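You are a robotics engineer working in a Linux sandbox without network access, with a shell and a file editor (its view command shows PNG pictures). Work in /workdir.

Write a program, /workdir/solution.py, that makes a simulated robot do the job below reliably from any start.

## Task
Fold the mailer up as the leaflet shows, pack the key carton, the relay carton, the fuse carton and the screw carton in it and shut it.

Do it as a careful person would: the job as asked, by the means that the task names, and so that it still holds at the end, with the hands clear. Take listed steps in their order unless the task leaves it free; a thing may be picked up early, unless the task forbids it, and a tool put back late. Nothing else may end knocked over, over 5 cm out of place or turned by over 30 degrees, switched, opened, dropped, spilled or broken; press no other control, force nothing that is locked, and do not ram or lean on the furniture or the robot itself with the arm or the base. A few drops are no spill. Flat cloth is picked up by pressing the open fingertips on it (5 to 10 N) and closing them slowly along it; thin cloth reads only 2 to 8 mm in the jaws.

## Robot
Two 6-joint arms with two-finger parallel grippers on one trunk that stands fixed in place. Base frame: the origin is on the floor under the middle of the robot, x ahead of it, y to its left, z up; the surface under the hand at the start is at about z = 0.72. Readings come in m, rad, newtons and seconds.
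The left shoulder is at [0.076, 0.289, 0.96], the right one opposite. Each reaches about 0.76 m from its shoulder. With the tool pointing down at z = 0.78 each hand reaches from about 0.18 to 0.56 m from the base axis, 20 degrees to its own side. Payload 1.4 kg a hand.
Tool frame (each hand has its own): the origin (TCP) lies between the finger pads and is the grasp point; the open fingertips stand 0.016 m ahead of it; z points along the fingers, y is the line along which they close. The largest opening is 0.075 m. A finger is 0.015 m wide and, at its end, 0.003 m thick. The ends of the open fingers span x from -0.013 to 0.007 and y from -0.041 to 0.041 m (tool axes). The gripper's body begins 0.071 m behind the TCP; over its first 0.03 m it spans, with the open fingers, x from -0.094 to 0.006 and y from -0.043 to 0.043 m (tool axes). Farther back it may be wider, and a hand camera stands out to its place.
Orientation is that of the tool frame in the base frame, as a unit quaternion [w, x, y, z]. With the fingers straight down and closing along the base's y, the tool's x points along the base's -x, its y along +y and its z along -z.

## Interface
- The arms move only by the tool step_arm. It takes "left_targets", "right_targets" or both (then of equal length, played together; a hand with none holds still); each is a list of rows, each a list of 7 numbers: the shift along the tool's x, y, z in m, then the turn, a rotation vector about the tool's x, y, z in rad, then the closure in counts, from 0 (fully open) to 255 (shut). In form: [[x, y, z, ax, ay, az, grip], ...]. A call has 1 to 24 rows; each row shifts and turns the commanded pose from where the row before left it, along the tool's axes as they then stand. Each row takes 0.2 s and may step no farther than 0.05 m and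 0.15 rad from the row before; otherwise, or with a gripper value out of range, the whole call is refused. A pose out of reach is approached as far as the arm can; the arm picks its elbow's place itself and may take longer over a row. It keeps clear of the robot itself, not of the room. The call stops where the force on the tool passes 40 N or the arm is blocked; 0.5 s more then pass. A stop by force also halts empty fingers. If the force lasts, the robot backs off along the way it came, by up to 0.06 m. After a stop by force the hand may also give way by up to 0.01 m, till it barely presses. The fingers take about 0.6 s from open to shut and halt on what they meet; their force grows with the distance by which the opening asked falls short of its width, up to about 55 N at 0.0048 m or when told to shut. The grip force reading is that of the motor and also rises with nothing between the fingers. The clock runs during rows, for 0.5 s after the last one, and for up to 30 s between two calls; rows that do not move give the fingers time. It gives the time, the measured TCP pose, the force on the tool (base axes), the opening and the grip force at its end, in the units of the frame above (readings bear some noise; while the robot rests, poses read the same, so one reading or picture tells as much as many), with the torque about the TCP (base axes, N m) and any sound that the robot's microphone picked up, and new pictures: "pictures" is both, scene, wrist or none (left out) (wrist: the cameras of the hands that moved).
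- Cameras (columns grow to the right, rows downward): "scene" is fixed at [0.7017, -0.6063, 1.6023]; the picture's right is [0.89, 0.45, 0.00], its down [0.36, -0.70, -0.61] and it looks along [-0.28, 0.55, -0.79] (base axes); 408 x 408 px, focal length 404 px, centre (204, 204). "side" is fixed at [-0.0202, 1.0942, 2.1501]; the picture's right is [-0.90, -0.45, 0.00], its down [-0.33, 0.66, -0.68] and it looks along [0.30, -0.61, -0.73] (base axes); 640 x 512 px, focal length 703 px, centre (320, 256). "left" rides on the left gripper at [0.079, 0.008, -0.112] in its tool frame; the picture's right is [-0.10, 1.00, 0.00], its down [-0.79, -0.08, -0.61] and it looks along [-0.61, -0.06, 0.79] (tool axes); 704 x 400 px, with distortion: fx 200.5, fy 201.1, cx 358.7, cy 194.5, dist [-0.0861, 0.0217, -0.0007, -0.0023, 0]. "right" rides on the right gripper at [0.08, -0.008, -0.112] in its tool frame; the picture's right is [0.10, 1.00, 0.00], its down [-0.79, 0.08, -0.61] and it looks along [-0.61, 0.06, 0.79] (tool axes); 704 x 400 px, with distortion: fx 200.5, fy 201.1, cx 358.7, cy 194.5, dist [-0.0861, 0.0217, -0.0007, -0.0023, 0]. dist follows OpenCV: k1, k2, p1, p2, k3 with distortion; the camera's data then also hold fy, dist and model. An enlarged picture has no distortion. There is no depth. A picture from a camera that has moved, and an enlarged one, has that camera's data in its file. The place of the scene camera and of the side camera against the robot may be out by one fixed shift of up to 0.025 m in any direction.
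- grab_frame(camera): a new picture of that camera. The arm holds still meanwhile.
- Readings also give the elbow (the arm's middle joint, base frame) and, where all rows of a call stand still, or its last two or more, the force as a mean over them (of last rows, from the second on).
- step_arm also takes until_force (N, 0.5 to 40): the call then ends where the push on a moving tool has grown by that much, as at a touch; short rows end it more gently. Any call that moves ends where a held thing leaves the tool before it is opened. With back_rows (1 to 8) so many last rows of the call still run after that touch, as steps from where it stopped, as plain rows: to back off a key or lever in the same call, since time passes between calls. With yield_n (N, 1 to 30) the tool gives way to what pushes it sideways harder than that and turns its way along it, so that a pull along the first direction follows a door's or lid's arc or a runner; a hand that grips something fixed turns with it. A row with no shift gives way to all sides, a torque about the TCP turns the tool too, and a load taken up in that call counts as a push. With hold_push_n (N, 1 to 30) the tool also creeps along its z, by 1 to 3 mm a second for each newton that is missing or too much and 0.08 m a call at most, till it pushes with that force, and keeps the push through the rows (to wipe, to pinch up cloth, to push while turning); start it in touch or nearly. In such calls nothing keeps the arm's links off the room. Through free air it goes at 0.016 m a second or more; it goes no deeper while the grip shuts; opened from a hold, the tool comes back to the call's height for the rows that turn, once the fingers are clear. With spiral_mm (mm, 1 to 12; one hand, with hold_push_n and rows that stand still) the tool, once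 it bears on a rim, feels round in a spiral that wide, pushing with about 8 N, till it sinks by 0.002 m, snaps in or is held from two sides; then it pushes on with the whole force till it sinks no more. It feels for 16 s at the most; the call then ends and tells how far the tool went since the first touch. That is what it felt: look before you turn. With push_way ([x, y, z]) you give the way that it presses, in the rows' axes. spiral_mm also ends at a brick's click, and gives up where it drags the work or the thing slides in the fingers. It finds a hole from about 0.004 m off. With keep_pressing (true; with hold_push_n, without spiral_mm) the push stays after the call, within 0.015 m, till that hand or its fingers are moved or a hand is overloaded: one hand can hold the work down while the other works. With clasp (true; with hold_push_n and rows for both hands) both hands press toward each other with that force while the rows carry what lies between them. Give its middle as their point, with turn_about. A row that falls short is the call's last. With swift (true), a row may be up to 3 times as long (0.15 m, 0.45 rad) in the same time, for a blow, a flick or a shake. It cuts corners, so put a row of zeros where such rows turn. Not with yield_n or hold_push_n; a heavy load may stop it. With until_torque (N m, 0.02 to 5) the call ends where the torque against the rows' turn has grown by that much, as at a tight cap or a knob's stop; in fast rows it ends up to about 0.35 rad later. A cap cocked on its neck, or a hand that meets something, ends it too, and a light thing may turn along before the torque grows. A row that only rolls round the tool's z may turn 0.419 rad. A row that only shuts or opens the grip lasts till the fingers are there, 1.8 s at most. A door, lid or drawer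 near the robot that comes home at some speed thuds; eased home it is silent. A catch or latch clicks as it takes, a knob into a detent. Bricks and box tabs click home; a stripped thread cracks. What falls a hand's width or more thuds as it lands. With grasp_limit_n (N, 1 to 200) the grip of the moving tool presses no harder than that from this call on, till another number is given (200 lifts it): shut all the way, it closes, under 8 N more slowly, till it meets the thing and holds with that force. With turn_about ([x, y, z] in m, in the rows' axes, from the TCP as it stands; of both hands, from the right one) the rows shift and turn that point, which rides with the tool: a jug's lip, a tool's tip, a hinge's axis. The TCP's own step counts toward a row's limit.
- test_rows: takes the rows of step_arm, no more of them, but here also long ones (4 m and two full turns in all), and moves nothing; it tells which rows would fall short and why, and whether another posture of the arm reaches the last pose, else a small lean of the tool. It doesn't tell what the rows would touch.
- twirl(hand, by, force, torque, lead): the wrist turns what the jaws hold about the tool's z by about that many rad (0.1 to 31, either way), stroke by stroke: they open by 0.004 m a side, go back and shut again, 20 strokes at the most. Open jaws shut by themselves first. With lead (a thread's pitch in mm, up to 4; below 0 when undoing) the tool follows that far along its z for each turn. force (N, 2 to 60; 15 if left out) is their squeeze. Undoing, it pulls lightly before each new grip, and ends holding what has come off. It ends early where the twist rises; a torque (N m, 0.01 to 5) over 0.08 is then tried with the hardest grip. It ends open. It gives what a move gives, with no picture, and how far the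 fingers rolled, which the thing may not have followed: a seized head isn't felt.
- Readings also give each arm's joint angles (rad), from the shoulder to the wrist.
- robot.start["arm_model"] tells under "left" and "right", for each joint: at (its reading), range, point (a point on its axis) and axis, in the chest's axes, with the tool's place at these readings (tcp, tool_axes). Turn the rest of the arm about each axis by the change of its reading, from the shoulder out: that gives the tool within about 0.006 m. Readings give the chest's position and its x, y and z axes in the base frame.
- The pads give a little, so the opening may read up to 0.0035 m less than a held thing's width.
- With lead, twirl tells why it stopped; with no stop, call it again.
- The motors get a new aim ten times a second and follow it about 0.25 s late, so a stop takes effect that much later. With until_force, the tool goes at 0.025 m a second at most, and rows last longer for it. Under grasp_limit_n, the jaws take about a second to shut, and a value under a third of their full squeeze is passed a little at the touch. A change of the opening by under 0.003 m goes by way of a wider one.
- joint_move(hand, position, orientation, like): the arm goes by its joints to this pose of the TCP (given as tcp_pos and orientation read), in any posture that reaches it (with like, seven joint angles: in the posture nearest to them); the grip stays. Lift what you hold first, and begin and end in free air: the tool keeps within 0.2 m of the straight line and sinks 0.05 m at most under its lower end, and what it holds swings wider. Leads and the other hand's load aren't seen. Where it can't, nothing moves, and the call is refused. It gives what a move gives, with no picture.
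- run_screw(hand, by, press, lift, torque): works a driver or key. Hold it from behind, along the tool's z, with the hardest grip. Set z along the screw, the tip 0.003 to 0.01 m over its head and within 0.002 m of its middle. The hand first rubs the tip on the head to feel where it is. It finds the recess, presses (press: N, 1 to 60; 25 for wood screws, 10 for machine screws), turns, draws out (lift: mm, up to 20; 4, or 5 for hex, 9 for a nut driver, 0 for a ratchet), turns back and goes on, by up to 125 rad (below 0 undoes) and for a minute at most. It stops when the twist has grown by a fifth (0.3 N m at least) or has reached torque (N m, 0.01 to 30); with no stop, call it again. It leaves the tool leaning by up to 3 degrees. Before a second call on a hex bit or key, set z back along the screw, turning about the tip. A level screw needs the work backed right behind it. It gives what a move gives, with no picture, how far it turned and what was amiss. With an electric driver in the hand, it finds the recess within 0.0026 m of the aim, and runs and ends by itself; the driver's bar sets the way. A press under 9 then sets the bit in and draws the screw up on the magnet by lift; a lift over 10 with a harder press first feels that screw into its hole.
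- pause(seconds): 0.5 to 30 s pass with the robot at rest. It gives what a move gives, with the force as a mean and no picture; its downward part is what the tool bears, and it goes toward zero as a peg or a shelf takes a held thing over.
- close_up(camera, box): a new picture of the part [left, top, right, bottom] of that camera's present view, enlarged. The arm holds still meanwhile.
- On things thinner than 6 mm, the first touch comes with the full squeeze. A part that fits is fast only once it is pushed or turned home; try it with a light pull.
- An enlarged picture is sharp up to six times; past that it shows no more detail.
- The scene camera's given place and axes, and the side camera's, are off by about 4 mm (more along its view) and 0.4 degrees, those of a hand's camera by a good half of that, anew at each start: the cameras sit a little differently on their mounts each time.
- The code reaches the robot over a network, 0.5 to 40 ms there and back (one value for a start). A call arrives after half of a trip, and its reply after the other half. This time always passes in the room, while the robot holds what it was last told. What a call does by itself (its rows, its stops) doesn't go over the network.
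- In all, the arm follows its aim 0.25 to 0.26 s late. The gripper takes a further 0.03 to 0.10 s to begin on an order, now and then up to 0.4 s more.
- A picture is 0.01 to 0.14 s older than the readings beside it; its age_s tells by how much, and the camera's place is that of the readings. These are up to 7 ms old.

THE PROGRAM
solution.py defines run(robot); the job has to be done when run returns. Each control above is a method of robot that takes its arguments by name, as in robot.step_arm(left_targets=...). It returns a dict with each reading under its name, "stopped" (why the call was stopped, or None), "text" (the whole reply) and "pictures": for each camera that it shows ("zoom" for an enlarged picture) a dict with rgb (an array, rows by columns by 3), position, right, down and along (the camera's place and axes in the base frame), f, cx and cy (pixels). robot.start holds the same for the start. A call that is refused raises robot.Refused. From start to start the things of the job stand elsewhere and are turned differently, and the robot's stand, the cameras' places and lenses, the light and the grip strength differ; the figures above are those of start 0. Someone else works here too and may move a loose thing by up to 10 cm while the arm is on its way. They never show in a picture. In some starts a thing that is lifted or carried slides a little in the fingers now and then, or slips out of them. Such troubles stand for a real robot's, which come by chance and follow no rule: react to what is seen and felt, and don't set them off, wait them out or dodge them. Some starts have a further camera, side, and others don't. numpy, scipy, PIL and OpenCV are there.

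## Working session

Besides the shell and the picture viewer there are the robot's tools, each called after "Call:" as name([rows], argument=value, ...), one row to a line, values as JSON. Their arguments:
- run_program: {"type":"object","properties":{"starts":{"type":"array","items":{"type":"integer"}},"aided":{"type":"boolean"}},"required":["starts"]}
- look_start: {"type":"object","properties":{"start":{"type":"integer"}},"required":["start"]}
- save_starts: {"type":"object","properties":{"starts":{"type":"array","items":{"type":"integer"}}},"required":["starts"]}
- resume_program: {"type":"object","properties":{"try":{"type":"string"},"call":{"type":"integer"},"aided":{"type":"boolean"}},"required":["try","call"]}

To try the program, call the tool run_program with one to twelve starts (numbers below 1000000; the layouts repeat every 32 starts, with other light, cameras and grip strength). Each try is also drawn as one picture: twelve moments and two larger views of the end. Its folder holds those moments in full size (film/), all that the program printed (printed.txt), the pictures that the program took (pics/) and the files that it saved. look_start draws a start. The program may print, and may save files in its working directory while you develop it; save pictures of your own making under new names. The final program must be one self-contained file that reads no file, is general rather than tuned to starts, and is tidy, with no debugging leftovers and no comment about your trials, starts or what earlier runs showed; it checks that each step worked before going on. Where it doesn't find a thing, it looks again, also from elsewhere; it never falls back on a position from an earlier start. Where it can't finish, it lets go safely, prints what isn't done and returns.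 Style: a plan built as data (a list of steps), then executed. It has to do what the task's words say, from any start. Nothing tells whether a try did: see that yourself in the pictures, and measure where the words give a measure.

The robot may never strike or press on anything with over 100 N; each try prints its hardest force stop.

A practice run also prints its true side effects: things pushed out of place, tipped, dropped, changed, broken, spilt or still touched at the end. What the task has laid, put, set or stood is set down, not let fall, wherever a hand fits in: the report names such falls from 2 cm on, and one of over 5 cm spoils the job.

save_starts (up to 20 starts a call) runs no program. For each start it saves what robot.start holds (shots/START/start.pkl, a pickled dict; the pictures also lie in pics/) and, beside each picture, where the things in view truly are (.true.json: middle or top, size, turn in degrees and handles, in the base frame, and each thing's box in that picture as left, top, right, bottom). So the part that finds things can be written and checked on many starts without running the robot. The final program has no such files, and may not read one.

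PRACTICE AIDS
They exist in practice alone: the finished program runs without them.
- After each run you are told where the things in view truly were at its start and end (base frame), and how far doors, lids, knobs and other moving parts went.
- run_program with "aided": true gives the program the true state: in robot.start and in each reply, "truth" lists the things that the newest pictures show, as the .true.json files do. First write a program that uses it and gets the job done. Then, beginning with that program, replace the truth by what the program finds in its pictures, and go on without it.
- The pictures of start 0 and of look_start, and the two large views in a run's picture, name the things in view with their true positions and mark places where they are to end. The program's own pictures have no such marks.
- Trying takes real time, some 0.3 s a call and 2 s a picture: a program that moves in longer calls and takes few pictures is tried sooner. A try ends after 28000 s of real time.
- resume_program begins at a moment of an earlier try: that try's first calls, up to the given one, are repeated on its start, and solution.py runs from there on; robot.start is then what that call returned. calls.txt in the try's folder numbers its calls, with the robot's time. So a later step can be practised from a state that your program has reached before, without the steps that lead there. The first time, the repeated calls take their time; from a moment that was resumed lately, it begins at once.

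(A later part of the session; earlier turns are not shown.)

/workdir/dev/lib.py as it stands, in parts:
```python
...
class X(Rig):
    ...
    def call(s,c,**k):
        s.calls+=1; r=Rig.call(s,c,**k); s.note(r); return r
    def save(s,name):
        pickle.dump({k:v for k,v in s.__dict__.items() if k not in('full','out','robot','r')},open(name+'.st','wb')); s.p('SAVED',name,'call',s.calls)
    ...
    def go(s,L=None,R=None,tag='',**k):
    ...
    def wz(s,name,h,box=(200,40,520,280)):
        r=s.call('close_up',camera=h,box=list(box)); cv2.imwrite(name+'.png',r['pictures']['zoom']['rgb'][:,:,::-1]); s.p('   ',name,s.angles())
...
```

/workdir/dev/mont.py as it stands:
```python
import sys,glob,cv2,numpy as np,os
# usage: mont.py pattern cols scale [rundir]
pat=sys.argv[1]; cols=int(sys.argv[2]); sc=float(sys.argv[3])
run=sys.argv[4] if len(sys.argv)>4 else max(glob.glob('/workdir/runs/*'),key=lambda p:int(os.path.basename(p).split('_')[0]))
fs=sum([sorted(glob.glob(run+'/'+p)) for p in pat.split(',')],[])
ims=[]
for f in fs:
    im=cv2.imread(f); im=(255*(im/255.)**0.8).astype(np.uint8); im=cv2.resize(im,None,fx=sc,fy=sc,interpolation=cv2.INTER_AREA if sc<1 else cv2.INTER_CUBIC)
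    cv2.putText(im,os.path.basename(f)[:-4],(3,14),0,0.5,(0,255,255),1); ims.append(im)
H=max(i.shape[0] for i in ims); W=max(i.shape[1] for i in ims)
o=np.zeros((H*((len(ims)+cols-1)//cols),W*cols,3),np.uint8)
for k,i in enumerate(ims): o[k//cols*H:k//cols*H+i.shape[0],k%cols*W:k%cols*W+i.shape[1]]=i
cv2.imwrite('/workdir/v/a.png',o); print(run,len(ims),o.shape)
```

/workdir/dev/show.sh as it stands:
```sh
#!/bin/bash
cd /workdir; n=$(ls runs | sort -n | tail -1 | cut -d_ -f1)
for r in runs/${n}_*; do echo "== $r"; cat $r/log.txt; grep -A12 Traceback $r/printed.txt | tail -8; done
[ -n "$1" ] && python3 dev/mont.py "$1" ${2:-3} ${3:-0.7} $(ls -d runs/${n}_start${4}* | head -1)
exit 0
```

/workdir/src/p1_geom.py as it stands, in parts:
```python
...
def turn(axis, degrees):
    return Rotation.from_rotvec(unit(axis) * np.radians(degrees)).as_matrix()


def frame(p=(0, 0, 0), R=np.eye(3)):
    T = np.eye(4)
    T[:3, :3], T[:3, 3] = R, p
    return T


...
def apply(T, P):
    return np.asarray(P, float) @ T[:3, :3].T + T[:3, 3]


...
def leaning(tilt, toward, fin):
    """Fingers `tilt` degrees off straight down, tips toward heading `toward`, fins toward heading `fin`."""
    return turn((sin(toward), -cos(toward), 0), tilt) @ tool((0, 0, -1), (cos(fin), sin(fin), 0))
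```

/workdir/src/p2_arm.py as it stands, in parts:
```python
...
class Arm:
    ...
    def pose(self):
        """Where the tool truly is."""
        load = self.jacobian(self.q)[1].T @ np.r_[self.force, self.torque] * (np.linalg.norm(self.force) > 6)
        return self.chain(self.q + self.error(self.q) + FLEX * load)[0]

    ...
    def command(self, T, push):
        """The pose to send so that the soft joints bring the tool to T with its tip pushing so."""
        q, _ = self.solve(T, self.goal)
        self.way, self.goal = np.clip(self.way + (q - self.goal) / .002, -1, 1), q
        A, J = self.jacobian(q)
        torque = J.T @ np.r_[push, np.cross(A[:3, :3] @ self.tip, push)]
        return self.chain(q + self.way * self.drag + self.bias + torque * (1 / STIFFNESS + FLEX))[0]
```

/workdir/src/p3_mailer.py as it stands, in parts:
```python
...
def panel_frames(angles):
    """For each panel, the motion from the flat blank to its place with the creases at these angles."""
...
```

Call:
resume_program(try="018_start28", call=28, aided=true)

```text
start 28: the program ran to its end; ended at 108 s after 29 calls; force stops 0; side effects: kit box is still touched; picture: runs/019_start28/film.png
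truly, at the start (base frame, m): mailer middle [0.373, -0.12, 0.721], turned -91.0 degrees; key carton middle [0.305, 0.154, 0.728], turned -101.0 degrees; mailer inside top [0.377, -0.12, 0.723], turned -91.0 degrees; relay carton middle [0.5, 0.094, 0.73], turned -6.0 degrees; fuse carton middle [0.466, -0.332, 0.728], turned -17.0 degrees; screw carton middle [0.334, -0.416, 0.728], turned -169.0 degrees; mailer left front ear middle [0.283, 0.009, 0.721], turned to -0.0 degrees (shut 90.0, open 0.0); mailer left outer wall middle [0.375, 0.015, 0.721], turned to 0.0 degrees (shut 90.0, open 0.0); mailer left wall top middle [0.376, 0.05, 0.721], turned to 0.0 degrees (shut 90.0, open 0.0); mailer right front ear middle [0.28, -0.246, 0.721], turned to -0.0 degrees (shut 90.0, open 0.0); mailer front wall middle [0.28, -0.119, 0.721], turned to 0.0 degrees (shut 90.0, open 0.0); mailer right outer wall middle [0.371, -0.255, 0.721], turned to 0.0 degrees (shut 90.0, open 0.0); mailer left inner wall middle [0.376, 0.084, 0.721], turned to 0.0 degrees (shut 90.0, open 0.0); mailer right wall top middle [0.371, -0.29, 0.721], turned to 0.0 degrees (shut 90.0, open 0.0); mailer right inner wall middle [0.37, -0.324, 0.721], turned to 0.0 degrees (shut 90.0, open 0.0); mailer right back ear middle [0.463, -0.249, 0.721], turned to 0.0 degrees (shut 90.0, open 0.0)
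truly, at the end (base frame, m): mailer middle [0.373, -0.12, 0.721], turned -91.0 degrees; key carton middle [0.305, 0.154, 0.728], turned -101.0 degrees; mailer inside top [0.377, -0.12, 0.723], turned -91.0 degrees; relay carton middle [0.5, 0.094, 0.73], turned -6.0 degrees; fuse carton middle [0.466, -0.332, 0.728], turned -17.0 degrees; screw carton middle [0.334, -0.416, 0.728], turned -169.0 degrees; mailer left outer wall middle [0.375, 0.015, 0.722], turned to 0.0 degrees (shut 90.0, open 0.0); mailer left back ear middle [0.467, 0.006, 0.722], turned to 0.0 degrees (shut 90.0, open 0.0); mailer left wall top middle [0.375, 0.05, 0.722], turned to -0.0 degrees (shut 90.0, open 0.0); mailer back wall middle [0.466, -0.121, 0.721], turned to 0.0 degrees (shut 90.0, open 0.0); mailer right outer wall middle [0.371, -0.255, 0.722], turned to 0.2 degrees (shut 90.0, open 0.0); mailer front wall middle [0.28, -0.118, 0.726], turned to 7.5 degrees (shut 90.0, open 0.0); mailer right front ear middle [0.28, -0.246, 0.725], turned to 0.0 degrees (shut 90.0, open 0.0); mailer left front ear middle [0.283, 0.009, 0.725], turned to 0.0 degrees (shut 90.0, open 0.0); mailer left inner wall middle [0.376, 0.084, 0.722], turned to -0.0 degrees (shut 90.0, open 0.0); mailer right wall top middle [0.37, -0.29, 0.722], turned to -0.0 degrees (shut 90.0, open 0.0)
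truly, parts that move: mailer left front ear turns from 90 (shut) to 0 (open) degrees: -0 at the start, -0 to -0 on the way, 0 at the end; mailer left outer wall turns from 90 (shut) to 0 (open) degrees: 0 at the start, 0 to 0 on the way, 0 at the end; mailer left wall top turns from 90 (shut) to 0 (open) degrees: 0 at the start, 0 to 0 on the way, -0 at the end; mailer right front ear turns from 90 (shut) to 0 (open) degrees: -0 at the start, -0 to -0 on the way, 0 at the end; mailer front wall turns from 90 (shut) to 0 (open) degrees: 0 at the start, 0 to 24.8 on the way, 7.5 at the end; mailer right outer wall turns from 90 (shut) to 0 (open) degrees: 0 at the start, 0 to 0.5 on the way, 0.2 at the end; mailer left inner wall turns from 90 (shut) to 0 (open) degrees: 0 at the start, 0 to 0 on the way, -0 at the end; mailer right wall top turns from 90 (shut) to 0 (open) degrees: 0 at the start, 0 to 0 on the way, -0 at the end
```

```bash
cd /workdir; dev/show.sh 'z*.png' 5 0.4 28
```

```text
== runs/019_start28
open t=38.3 R[42,-61,4] e[2,-11,1] F[0,-2,5] 
up t=39.4 R[37,-51,51] e[-3,-1,1] F[0,1,-1] 
pre t=41.5 L[-65,24,39] e[0,-1,-1] F[-2,-1,0] R[60,-134,32] e[0,0,2] F[0,1,-1] 
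hold t=44.3 L[-63,29,7] e[2,4,5] F[-3,0,22] R[62,-135,2] e[2,-3,-1] F[0,0,1] 
    z00 F=9 M[-3,0,1],1,0
arc t=47.2 R[56,-104,35] e[-4,-2,1] F[0,0,0] 
    z01 F=10 M[-3,0,1],1,0
to70 t=49.1 R[59,-80,45] e[-1,-1,-1] F[0,-1,0] 
    z10a F=10 M[-3,0,1],1,0
back t=51.3 R[61,-110,9] e[1,-1,0] F[0,-1,3] 
    z10b F=6 M[-3,0,1],1,0
to90 t=54.6 R[61,-65,48] e[1,-2,-1] F[0,-1,0] 
    z11a F=7 M[-3,0,1],1,0
back t=57.2 R[61,-111,9] e[1,-2,1] F[0,1,2] 
    z11b F=6 M[-3,0,1],1,0
to120 t=61.5 R[59,-41,44] e[-1,-2,0] F[0,-1,0] 
    z12a F=7 M[-3,0,1],1,0
back t=64.1 R[61,-101,31] e[1,-2,0] F[0,0,1] 
    z12b F=7 M[-3,0,1],1,0
to150 t=68.4 R[60,-23,26] e[0,-2,0] F[1,-1,1] 
    z13a F=7 M[-3,0,1],1,0
back t=71.0 R[60,-80,46] e[0,-1,0] F[-1,1,-1] 
    z13b F=7 M[-3,0,1],1,0
to170 t=75.1 R[60,-16,11] e[0,-2,0] F[0,-1,1] 
    z14a F=7 M[-3,0,1],1,0
back t=77.7 R[61,-64,50] e[1,-1,1] F[0,2,0] 
    z14b F=7 M[-3,0,1],1,0
    z2 F=8 M[-3,0,1],1,0
SAVED s3 call 57
runs/019_start28 13 (477, 1410, 3)
```

```bash
cd /workdir; python3 dev/mont.py 'z0*.png' 2 1.0 runs/019_start28
```

```text
runs/019_start28 2 (397, 1408, 3)
```

View /workdir/v/a.png

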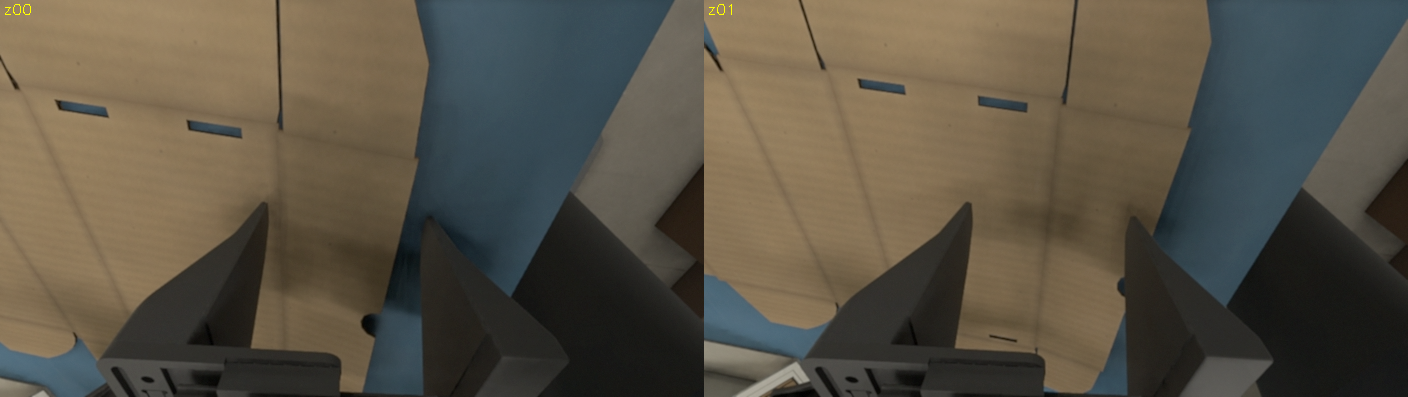

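```bash
cd /workdir; sed -i 's/self.error(self.q) + FLEX \* load/self.error(self.q) + FLEX * load \/ 2/; s/torque \* (1 \/ STIFFNESS + FLEX)/torque * (1 \/ STIFFNESS + FLEX \/ 2)/' src/p2_arm.py
cat > /workdir/solution.py <<'E'
import sys; sys.path.insert(0,'/workdir/dev')
from lib import *
def run(robot):
    x=X(robot,'/workdir/runs/018_start28/s2.st')
    for a in x.arms.values(): a.torque=np.zeros(3)
    p=(40,-50); R=lambda t: leaning(t,90,180); D=(0,0,-20)
    x.go(R=to((*p,3),push=(0,0,-5),opening=75),tag='open',wait=3,grasp_limit_n=200)
    x.go(R=to((*p,20),R(1),tip=(1,-39,16)),tag='up')
    x.go(R=[to((*p,8),speed=10),to((*p,2),push=(0,0,-2),speed=3),to((*p,2),push=D)],tag='low')
    x.go(R=to((*p,2),push=D,opening=0),tag='pinch',wait=1,grasp_limit_n=11)
    x.wz('z00','right')
    for k,a in enumerate((-15,-36)):
        x.go(R=to((*p,2),R(a),push=D,tip=(1,-34,16)),spin=.05,tag=f'roll{a}'); x.wz(f'z0{k+1}','right')
    x.go(R=to((*p,3),push=(0,0,-5),opening=75,tip=(1,-39,16)),tag='open',wait=3,grasp_limit_n=200)
    x.go(R=to((*p,50),R(-10)),tag='up')
    x.go(to((-65,25,40),leaning(32,15,90),opening=0),to((60,-134,40),leaning(12,90,180),tip=(1,37.5,16)),tag='pre')
    x.go([to((-65,25,8),speed=10),to((-65,25,2),push=(0,0,-2),speed=3),to((-65,25,2),push=(0,0,-20))],[to((60,-130,4),speed=8)],tag='hold')
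    x.wz('z03','right'); x.save('s3')
    def arc(a,r=63,below=8,f=0): return to((60,-61.5-r*cos(a),r*sin(a)-below),push=(0,f*cos(a),-f*sin(a)))
    x.go(R=[arc(20,f=7,below=16)],speed=5,tag='arc'); x.wz('z04','right')
    x.go(R=[arc(35,f=5,below=18),arc(50,below=18,f=2)],speed=5,tag='arc'); x.wz('z05','right')
    def face(a,r=48): return to((60,-61.5-r*cos(a)-1.4*sin(a),1.4+r*sin(a)-1.4*cos(a)))
    for k,a in enumerate((70,90,120,150,170)):
        x.go(R=[face(b) for b in range(max(a-60,50),a+1,10)],speed=8,tag=f'to{a}'); x.wz(f'z1{k}a','right')
        x.go(R=[face(b,48 if b>40 else 58) for b in range(a,max(a-81,10),-20)],speed=15,tag='back'); x.wz(f'z1{k}b','right')
    x.call('pause',seconds=30); x.wz('z2','right')
    x.save('s4')
E
```

```text
(no output)
```

Call:
resume_program(try="018_start28", call=28, aided=true)

```text
start 28: the program ran to its end; ended at 123 s after 40 calls; force stops 0; side effects: kit box is still touched; picture: runs/020_start28/film.png
truly, at the start (base frame, m): mailer middle [0.373, -0.12, 0.721], turned -91.0 degrees; key carton middle [0.305, 0.154, 0.728], turned -101.0 degrees; mailer inside top [0.377, -0.12, 0.723], turned -91.0 degrees; relay carton middle [0.5, 0.094, 0.73], turned -6.0 degrees; fuse carton middle [0.466, -0.332, 0.728], turned -17.0 degrees; screw carton middle [0.334, -0.416, 0.728], turned -169.0 degrees; mailer left front ear middle [0.283, 0.009, 0.721], turned to -0.0 degrees (shut 90.0, open 0.0); mailer left outer wall middle [0.375, 0.015, 0.721], turned to 0.0 degrees (shut 90.0, open 0.0); mailer left wall top middle [0.376, 0.05, 0.721], turned to 0.0 degrees (shut 90.0, open 0.0); mailer right front ear middle [0.28, -0.246, 0.721], turned to -0.0 degrees (shut 90.0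, open 0.0); mailer front wall middle [0.28, -0.119, 0.721], turned to 0.0 degrees (shut 90.0, open 0.0); mailer right outer wall middle [0.371, -0.255, 0.721], turned to 0.0 degrees (shut 90.0, open 0.0); mailer left inner wall middle [0.376, 0.084, 0.721], turned to 0.0 degrees (shut 90.0, open 0.0); mailer right wall top middle [0.371, -0.29, 0.721], turned to 0.0 degrees (shut 90.0, open 0.0); mailer right inner wall middle [0.37, -0.324, 0.721], turned to 0.0 degrees (shut 90.0, open 0.0); mailer right back ear middle [0.463, -0.249, 0.721], turned to 0.0 degrees (shut 90.0, open 0.0)
truly, at the end (base frame, m): mailer middle [0.377, -0.12, 0.721], turned -90.0 degrees; key carton middle [0.305, 0.154, 0.728], turned -101.0 degrees; mailer inside top [0.381, -0.12, 0.723], turned -90.0 degrees; relay carton middle [0.5, 0.094, 0.73], turned -6.0 degrees; fuse carton middle [0.466, -0.332, 0.728], turned -17.0 degrees; screw carton middle [0.334, -0.416, 0.728], turned -169.0 degrees; mailer left outer wall middle [0.378, 0.015, 0.722], turned to 0.1 degrees (shut 90.0, open 0.0); mailer left back ear middle [0.47, 0.007, 0.722], turned to 0.0 degrees (shut 90.0, open 0.0); mailer left wall top middle [0.378, 0.05, 0.722], turned to -0.1 degrees (shut 90.0, open 0.0); mailer front wall middle [0.286, -0.12, 0.731], turned to 18.2 degrees (shut 90.0, open 0.0); mailer right front ear middle [0.287, -0.247, 0.731], turned to 0.0 degrees (shut 90.0, open 0.0); mailer back wall middle [0.471, -0.12, 0.721], turned to 0.0 degrees (shut 90.0, open 0.0); mailer right outer wall middle [0.377, -0.255, 0.722], turned to 0.0 degrees (shut 90.0, open 0.0); mailer left front ear middle [0.288, 0.008, 0.731], turned to -0.0 degrees (shut 90.0, open 0.0); mailer left inner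 wall middle [0.378, 0.084, 0.722], turned to -0.0 degrees (shut 90.0, open 0.0); mailer right wall top middle [0.377, -0.29, 0.722], turned to -0.0 degrees (shut 90.0, open 0.0)
truly, parts that move: mailer left front ear turns from 90 (shut) to 0 (open) degrees: -0 at the start, -0 to -0 on the way, -0 at the end; mailer left outer wall turns from 90 (shut) to 0 (open) degrees: 0 at the start, 0 to 0.1 on the way, 0.1 at the end; mailer left wall top turns from 90 (shut) to 0 (open) degrees: 0 at the start, -0.1 to 0 on the way, -0.1 at the end; mailer right front ear turns from 90 (shut) to 0 (open) degrees: -0 at the start, -0 to -0 on the way, 0 at the end; mailer front wall turns from 90 (shut) to 0 (open) degrees: 0 at the start, 0 to 42.7 on the way, 18.2 at the end; mailer right outer wall turns from 90 (shut) to 0 (open) degrees: 0 at the start, 0 to 0.7 on the way, 0 at the end; mailer left inner wall turns from 90 (shut) to 0 (open) degrees: 0 at the start, 0 to 0 on the way, -0 at the end; mailer right wall top turns from 90 (shut) to 0 (open) degrees: 0 at the start, 0 to 0 on the way, -0 at the end
```

```bash
cd /workdir; dev/show.sh 'z*.png' 5 0.4 28
```

```text
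== runs/020_start28
open t=38.3 R[42,-61,5] e[2,-11,2] F[-1,-1,6] 
up t=40.0 R[41,-51,20] e[1,-1,0] F[-1,1,-2] 
low t=42.5 R[40,-54,2] e[0,-4,0] F[-1,-1,24] 
pinch t=48.2 R[40,-51,2] e[0,-1,0] F[-1,-1,24] gap68.9 
    z00 F=9 row=1 M[-3,-1,2],1,0
roll-15 t=50.2 R[41,-54,2] e[1,-4,0] F[0,-2,21] gap67.7 
    z01 F=29 row=1 M[-3,-1,1],1,0
roll-36 t=52.5 R[42,-55,0] e[2,-5,-2] F[-1,-3,20] gap59.1 
    z02 F=43 M[-4,2,1],1,0
open t=54.5 R[42,-60,3] e[2,-10,0] F[0,1,3] 
up t=56.0 R[40,-50,51] e[0,0,1] F[-1,1,0] 
pre t=57.7 L[-65,24,39] e[0,-1,-1] F[-1,-2,2] R[61,-135,42] e[1,-1,2] F[-1,1,-1] 
hold t=60.6 L[-68,24,2] e[-3,-1,0] F[-2,-1,25] R[61,-133,3] e[1,-3,-1] F[0,0,1] 
    z03 F=15 M[-4,3,1],1,0
SAVED s3 call 42
arc t=61.8 R[58,-117,4] e[-2,4,-2] F[1,-7,2] 
    z04 F=14 M[-4,3,1],1,0
arc t=63.9 R[58,-109,28] e[-2,-7,-3] F[0,-2,-3] 
    z05 F=34 M[-4,3,1],1,0
to70 t=65.8 R[63,-103,41] e[3,-24,-5] F[0,-4,-1] 
    z10a F=41 M[-3,4,1],2,0
back t=67.6 R[61,-113,31] e[1,-1,2] F[-1,1,0] 
    z10b F=18 M[-3,4,1],2,0
to90 t=70.5 R[61,-64,49] e[1,-2,-1] F[0,-1,-1] 
    z11a F=18 M[-3,4,1],2,0
back t=72.6 R[61,-113,30] e[1,0,1] F[-1,0,-1] 
    z11b F=18 M[-3,4,1],2,0
to120 t=76.6 R[59,-39,43] e[-1,-1,-1] F[1,-2,1] 
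    z12a F=18 M[-3,4,1],2,0
back t=79.1 R[60,-108,38] e[0,-1,0] F[0,1,0] 
    z12b F=18 M[-3,4,1],2,0
to150 t=83.6 R[61,-22,26] e[1,-2,-1] F[1,-1,0] 
    z13a F=18 M[-3,4,1],2,0
back t=86.1 R[61,-81,46] e[1,-2,0] F[0,2,0] 
    z13b F=18 M[-3,4,1],2,0
to170 t=90.3 R[60,-16,10] e[0,-2,-1] F[0,-1,1] 
    z14a F=18 M[-3,4,1],2,0
back t=92.8 R[60,-64,50] e[0,-1,0] F[0,1,0] 
    z14b F=18 M[-3,4,1],2,0
    z2 F=18 M[-3,4,1],2,0
SAVED s4 call 68
runs/020_start28 17 (636, 1410, 3)
```

```bash
cd /workdir; cat > /workdir/solution.py <<'E'
import sys; sys.path.insert(0,'/workdir/dev')
from lib import *
def run(robot):
    x=X(robot,'/workdir/runs/020_start28/s3.st'); x.M=x.M@frame((-1,3,0))
    def arc(a,f=3.5,rad=0):
        P=np.array([-63*cos(a)+2,63*sin(a)-12]) if a<=90 else np.array([-50*cos(a)-1.4*sin(a),1.4+50*sin(a)-1.4*cos(a)])
        return to((60,-61.5+P[0],P[1]),push=(0,f*sin(a)+rad*cos(a),f*cos(a)-rad*sin(a)))
    x.go(R=[arc(15,0,5),arc(25,3,4),arc(35,3,3),arc(45,3.5,2),arc(55),arc(65)],speed=5,tag='arc'); x.wz('z04','right')
    last=65
    for k,a in enumerate((90,120,145,170)):
        x.go(R=[arc(b,4) for b in np.linspace(last,a,7)],speed=8,tag=f'to{a}'); x.wz(f'z1{k}a','right')
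        last=max(a-70,30)
        x.go(R=[arc(b,0) for b in np.linspace(a,last,5)],speed=15,tag='back'); x.wz(f'z1{k}b','right')
    x.call('pause',seconds=30); x.wz('z2','right')
    x.save('s4')
E
```

```text
(no output)
```

Call:
resume_program(try="020_start28", call=42, aided=true)

```text
start 28: the program ran to its end; ended at 119 s after 20 calls; force stops 0; side effects: kit box is still touched; kit box front is still touched; picture: runs/021_start28/film.png
truly, at the start (base frame, m): mailer middle [0.373, -0.12, 0.721], turned -91.0 degrees; key carton middle [0.305, 0.154, 0.728], turned -101.0 degrees; mailer inside top [0.377, -0.12, 0.723], turned -91.0 degrees; relay carton middle [0.5, 0.094, 0.73], turned -6.0 degrees; fuse carton middle [0.466, -0.332, 0.728], turned -17.0 degrees; screw carton middle [0.334, -0.416, 0.728], turned -169.0 degrees; mailer left front ear middle [0.283, 0.009, 0.721], turned to -0.0 degrees (shut 90.0, open 0.0); mailer left outer wall middle [0.375, 0.015, 0.721], turned to 0.0 degrees (shut 90.0, open 0.0); mailer left wall top middle [0.376, 0.05, 0.721], turned to 0.0 degrees (shut 90.0, open 0.0); mailer right front ear middle [0.28, -0.246, 0.721], turned to -0.0 degrees (shut 90.0, open 0.0); mailer front wall middle [0.28, -0.119, 0.721], turned to 0.0 degrees (shut 90.0, open 0.0); mailer right outer wall middle [0.371, -0.255, 0.721], turned to 0.0 degrees (shut 90.0, open 0.0); mailer left inner wall middle [0.376, 0.084, 0.721], turned to 0.0 degrees (shut 90.0, open 0.0); mailer right wall top middle [0.371, -0.29, 0.721], turned to 0.0 degrees (shut 90.0, open 0.0); mailer right inner wall middle [0.37, -0.324, 0.721], turned to 0.0 degrees (shut 90.0, open 0.0); mailer right back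 ear middle [0.463, -0.249, 0.721], turned to 0.0 degrees (shut 90.0, open 0.0)
truly, at the end (base frame, m): mailer middle [0.377, -0.119, 0.721], turned -91.0 degrees; key carton middle [0.305, 0.154, 0.728], turned -101.0 degrees; mailer inside top [0.381, -0.12, 0.723], turned -91.0 degrees; relay carton middle [0.5, 0.094, 0.73], turned -6.0 degrees; fuse carton middle [0.466, -0.332, 0.728], turned -17.0 degrees; screw carton middle [0.334, -0.416, 0.728], turned -169.0 degrees; mailer left outer wall middle [0.378, 0.015, 0.722], turned to 0.1 degrees (shut 90.0, open 0.0); mailer front wall middle [0.317, -0.119, 0.753], turned to 92.8 degrees (shut 90.0, open 0.0); mailer right front ear middle [0.309, -0.245, 0.752], turned to -12.3 degrees (shut 90.0, open 0.0); mailer left back ear middle [0.47, 0.007, 0.722], turned to 0.0 degrees (shut 90.0, open 0.0); mailer left wall top middle [0.379, 0.05, 0.722], turned to -0.1 degrees (shut 90.0, open 0.0); mailer left front ear middle [0.312, 0.008, 0.752], turned to -12.3 degrees (shut 90.0, open 0.0); mailer right outer wall middle [0.375, -0.254, 0.722], turned to 0.0 degrees (shut 90.0, open 0.0); mailer back wall middle [0.47, -0.121, 0.721], turned to 0.0 degrees (shut 90.0, open 0.0); mailer left inner wall middle [0.379, 0.085, 0.722], turned to -0.0 degrees (shut 90.0, open 0.0); mailer right wall top middle [0.375, -0.289, 0.722], turned to -0.1 degrees (shut 90.0, open 0.0)
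truly, parts that move: mailer left front ear turns from 90 (shut) to 0 (open) degrees: -0 at the start, -27.4 to -0 on the way, -12.3 at the end; mailer left outer wall turns from 90 (shut) to 0 (open) degrees: 0 at the start, 0 to 0.1 on the way, 0.1 at the end; mailer left wall top turns from 90 (shut) to 0 (open) degrees: 0 at the start, -0.1 to 0 on the way, -0.1 at the end; mailer right front ear turns from 90 (shut) to 0 (open) degrees: -0 at the start, -27.4 to -0 on the way, -12.3 at the end; mailer front wall turns from 90 (shut) to 0 (open) degrees: 0 at the start, 0 to 147.2 on the way, 92.8 at the end; mailer right outer wall turns from 90 (shut) to 0 (open) degrees: 0 at the start, 0 to 0.7 on the way, 0 at the end; mailer left inner wall turns from 90 (shut) to 0 (open) degrees: 0 at the start, 0 to 0 on the way, -0 at the end; mailer right wall top turns from 90 (shut) to 0 (open) degrees: 0 at the start, -0.1 to 0 on the way, -0.1 at the end
```

```bash
cd /workdir; dev/show.sh 'z*.png' 5 0.4 28
```

```text
== runs/021_start28
arc t=65.0 R[61,-90,45] e[1,-3,0] F[2,-5,-2] 
    z04 F=63 M[-3,0,1],1,0
to90 t=67.1 R[60,-59,52] e[0,0,1] F[1,-5,1] 
    z10a F=91 M[-3,0,1],1,0
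back t=69.7 R[62,-116,19] e[2,-2,-1] F[1,0,0] 
    z10b F=44 M[-3,0,1],1,0
to120 t=73.8 R[57,-38,45] e[-3,-1,-1] F[0,-5,2] 
    z11a F=118 M[-3,0,1],1,0
back t=76.2 R[61,-101,37] e[1,-1,1] F[-1,1,0] 
    z11b F=59 M[-3,0,1],1,0
to145 t=79.9 R[57,-24,35] e[-3,-2,4] F[0,-5,7] 
    z12a F=138 lfe=-6 rfe=-6 M[-3,0,1],1,0
back t=82.5 R[61,-77,49] e[1,-1,0] F[-1,0,0] 
    z12b F=74 lfe=-1 rfe=-1 M[-3,0,1],1,0
to170 t=85.8 R[59,-16,29] e[-1,-4,18] F[0,-4,18] 
    z13a F=147 lfe=-27 rfe=-27 M[-3,0,1],1,0
back t=88.3 R[62,-59,49] e[2,-5,-1] F[-1,0,-2] 
    z13b F=95 lfe=-12 rfe=-12 M[-3,0,1],1,0
    z2 F=93 lfe=-12 rfe=-12 M[-3,1,1],1,0
SAVED s4 call 62
runs/021_start28 10 (318, 1410, 3)
```

```bash
cd /workdir; cat > /workdir/solution.py <<'E'
import sys; sys.path.insert(0,'/workdir/dev')
from lib import *
def run(robot):
    x=X(robot,'/workdir/runs/021_start28/s4.st')
    x.go(R=[to((60,-100,49)),to((60,-100,90))],tag='away'); x.wz('z00','right')
    Fw=x.th['mailer front wall']['now']
    def ear(a,r=42,h=32,off=6,f=1.2):
        T=panel_frames({'front':Fw,'right front ear':a})['right front ear']
        return to(apply(T,(100+r,-61.5-h,1.4-off)),push=T[:3,2]*f)
    x.go(R=[to((145,-90,90),leaning(30,180,180),tip=(0,-39,16)),ear(-20,f=0)],tag='pre'); x.wz('z01','right')
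    x.go(R=[ear(a) for a in range(-10,91,20)],speed=12,tag='90'); x.wz('z02','right')
    x.go(R=[ear(a) for a in range(110,151,20)],speed=12,tag='150'); x.wz('z03','right')
    x.go(R=[ear(a,f=0) for a in range(130,50,-20)],speed=15,tag='back'); x.wz('z04','right')
    x.go(R=[ear(a) for a in range(70,151,20)],speed=15,tag='150')
    T=panel_frames({'front':Fw})['front']; p=apply(T,(60,-61.5-32,3))
    x.go(R=[to(p+(0,25*k/4,0),T[:3,:3]@turn((1,0,0),90)@leaning(30,180,180),tip=(0,-1.5-37.5*k/4,16),opening=75*k/4) for k in(3,2,1,0)],speed=4,tag='pinch',wait=3); x.wz('z05','right')
    x.go(R=to(p+(0,0,50)),tag='lift') if 0 else None
    x.go(R=to(opening=30),wait=3); x.go(R=to(p+(20,-10,60)),speed=12,tag='lift'); x.wz('z06','right')
    x.go(R=to((60,-30,100),leaning(30,180,180),opening=0,tip=TIP),tag='over')
    x.go(R=[ear(125,f=0,off=-6)]+[ear(a,f=-1.2,off=-6) for a in range(100,-1,-20)],speed=12,tag='rev0'); x.wz('z07','right')
    x.go(R=[ear(a,f=0,off=-6) for a in range(20,81,20)],speed=15,tag='back'); x.wz('z08','right')
    x.go(R=[ear(a,f=-1.5,off=-6) for a in range(60,-101,-20)],speed=12,tag='rev-100'); x.wz('z09','right')
    x.go(R=[ear(a,f=0,off=-6) for a in range(-80,41,20)],speed=15,tag='back'); x.wz('z10','right')
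    x.save('s5')
E
```

```text
(no output)
```

Call:
resume_program(try="021_start28", call=62, aided=true)

```text
start 28: the program ran to its end; ended at 150 s after 25 calls; force stops 0; side effects: kit box is still touched; picture: runs/022_start28/film.png
truly, at the start (base frame, m): mailer middle [0.373, -0.12, 0.721], turned -91.0 degrees; key carton middle [0.305, 0.154, 0.728], turned -101.0 degrees; mailer inside top [0.377, -0.12, 0.723], turned -91.0 degrees; relay carton middle [0.5, 0.094, 0.73], turned -6.0 degrees; fuse carton middle [0.466, -0.332, 0.728], turned -17.0 degrees; screw carton middle [0.334, -0.416, 0.728], turned -169.0 degrees; mailer left front ear middle [0.283, 0.009, 0.721], turned to -0.0 degrees (shut 90.0, open 0.0); mailer left outer wall middle [0.375, 0.015, 0.721], turned to 0.0 degrees (shut 90.0, open 0.0); mailer left wall top middle [0.376, 0.05, 0.721], turned to 0.0 degrees (shut 90.0, open 0.0); mailer right front ear middle [0.28, -0.246, 0.721], turned to -0.0 degrees (shut 90.0, open 0.0); mailer front wall middle [0.28, -0.119, 0.721], turned to 0.0 degrees (shut 90.0, open 0.0); mailer right outer wall middle [0.371, -0.255, 0.721], turned to 0.0 degrees (shut 90.0, open 0.0); mailer left inner wall middle [0.376, 0.084, 0.721], turned to 0.0 degrees (shut 90.0, open 0.0); mailer right wall top middle [0.371, -0.29, 0.721], turned to 0.0 degrees (shut 90.0, open 0.0); mailer right inner wall middle [0.37, -0.324, 0.721], turned to 0.0 degrees (shut 90.0, open 0.0); mailer right back ear middle [0.463, -0.249, 0.721], turned to 0.0 degrees (shut 90.0, open 0.0)
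truly, at the end (base frame, m): mailer middle [0.376, -0.119, 0.721], turned -91.0 degrees; key carton middle [0.305, 0.154, 0.728], turned -101.0 degrees; mailer inside top [0.38, -0.119, 0.723], turned -91.0 degrees; relay carton middle [0.5, 0.094, 0.73], turned -6.0 degrees; fuse carton middle [0.466, -0.332, 0.728], turned -17.0 degrees; screw carton middle [0.334, -0.416, 0.728], turned -169.0 degrees; mailer right front ear middle [0.307, -0.244, 0.752], turned to 16.0 degrees (shut 90.0, open 0.0); mailer right outer wall middle [0.373, -0.254, 0.722], turned to 0.1 degrees (shut 90.0, open 0.0); mailer left outer wall middle [0.378, 0.016, 0.722], turned to 0.2 degrees (shut 90.0, open 0.0); mailer right wall top middle [0.372, -0.289, 0.722], turned to 0.6 degrees (shut 90.0, open 0.0); mailer left back ear middle [0.47, 0.006, 0.722], turned to 0.2 degrees (shut 90.0, open 0.0); mailer right inner wall middle [0.372, -0.323, 0.722], turned to -0.0 degrees (shut 90.0, open 0.0); mailer left wall top middle [0.379, 0.051, 0.722], turned to -0.1 degrees (shut 90.0, open 0.0); mailer back wall middle [0.469, -0.121, 0.721], turned to 0.0 degrees (shut 90.0, open 0.0); mailer left front ear middle [0.3, 0.009, 0.747], turned to -11.6 degrees (shut 90.0, open 0.0); mailer front wall middle [0.302, -0.118, 0.75], turned to 67.0 degrees (shut 90.0, open 0.0)
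truly, parts that move: mailer left front ear turns from 90 (shut) to 0 (open) degrees: -0 at the start, -27.4 to -0 on the way, -11.6 at the end; mailer left outer wall turns from 90 (shut) to 0 (open) degrees: 0 at the start, 0 to 0.2 on the way, 0.2 at the end; mailer left wall top turns from 90 (shut) to 0 (open) degrees: 0 at the start, -0.1 to 0 on the way, -0.1 at the end; mailer right front ear turns from 90 (shut) to 0 (open) degrees: -0 at the start, -27.4 to 172.1 on the way, 16 at the end; mailer front wall turns from 90 (shut) to 0 (open) degrees: 0 at the start, 0 to 147.2 on the way, 67 at the end; mailer right outer wall turns from 90 (shut) to 0 (open) degrees: 0 at the start, -0.1 to 0.3 on the way, 0.1 at the end; mailer left inner wall turns from 90 (shut) to 0 (open) degrees: 0 at the start, 0 to 0 on the way, -0 at the end; mailer right wall top turns from 90 (shut) to 0 (open) degrees: 0 at the start, -0.1 to 0.7 on the way, 0.6 at the end
```

```bash
cd /workdir; dev/show.sh 'z*.png' 4 0.5 28
```

```text
== runs/022_start28
away t=120.4 R[61,-101,92] e[1,-1,2] F[0,0,0] 
    z00 F=80 lfe=-12 rfe=-12 M[-3,1,1],1,0
pre t=122.6 R[138,-89,29] e[0,-2,-1] F[0,-1,1] 
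    z01 F=80 lfe=-12 rfe=-12 M[-2,1,1],1,0
90 t=125.5 R[133,-45,36] e[27,-19,-4] F[10,-6,10] 
    z02 F=94 lfe=-12 rfe=36 M[-3,1,1],1,0
150 t=127.5 R[133,-45,38] e[67,-4,0] F[17,-2,14] 
    z03 F=94 lfe=-12 rfe=37 M[-3,1,1],1,0
back t=129.0 R[131,-41,38] e[11,-11,-2] F[2,0,3] 
    z04 F=93 lfe=-12 rfe=43 rwt=1 M[-3,1,1],1,0
150 t=130.7 R[82,-39,38] e[16,2,0] F[4,1,3] 
pinch t=133.0 R[62,-63,35] e[2,3,2] F[-1,1,-5] gap7.8 
    z05 F=79 lfe=-12 rfe=172 rwt=1 M[-3,1,2],1,0
 t=134.6 R[62,-63,35] e[2,3,2] F[1,0,-1] 
lift t=136.5 R[80,-75,94] e[0,0,1] F[0,0,-1] 
    z06 F=70 lfe=-12 rfe=91 M[-3,1,1],1,0
over t=137.6 R[61,-31,99] e[1,-1,-1] F[0,-1,0] 
rev0 t=141.9 R[143,-69,33] e[1,-8,-1] F[1,2,0] 
    z07 F=70 lfe=-12 rfe=-4 M[-3,1,1],1,0
back t=143.5 R[103,-25,40] e[1,1,-1] F[-1,-1,0] 
    z08 F=70 lfe=-12 rfe=29 M[-3,1,1],1,0
rev-100 t=147.8 R[101,-75,33] e[3,33,8] F[2,3,2] 
    z09 F=66 lfe=-12 rfe=-9 M[-3,0,1],1,0
back t=150.0 R[128,-37,38] e[-1,-1,0] F[0,0,1] 
    z10 F=67 lfe=-12 rfe=16 M[-3,0,1],1,0
SAVED s5 call 87
runs/022_start28 11 (594, 1408, 3)
```

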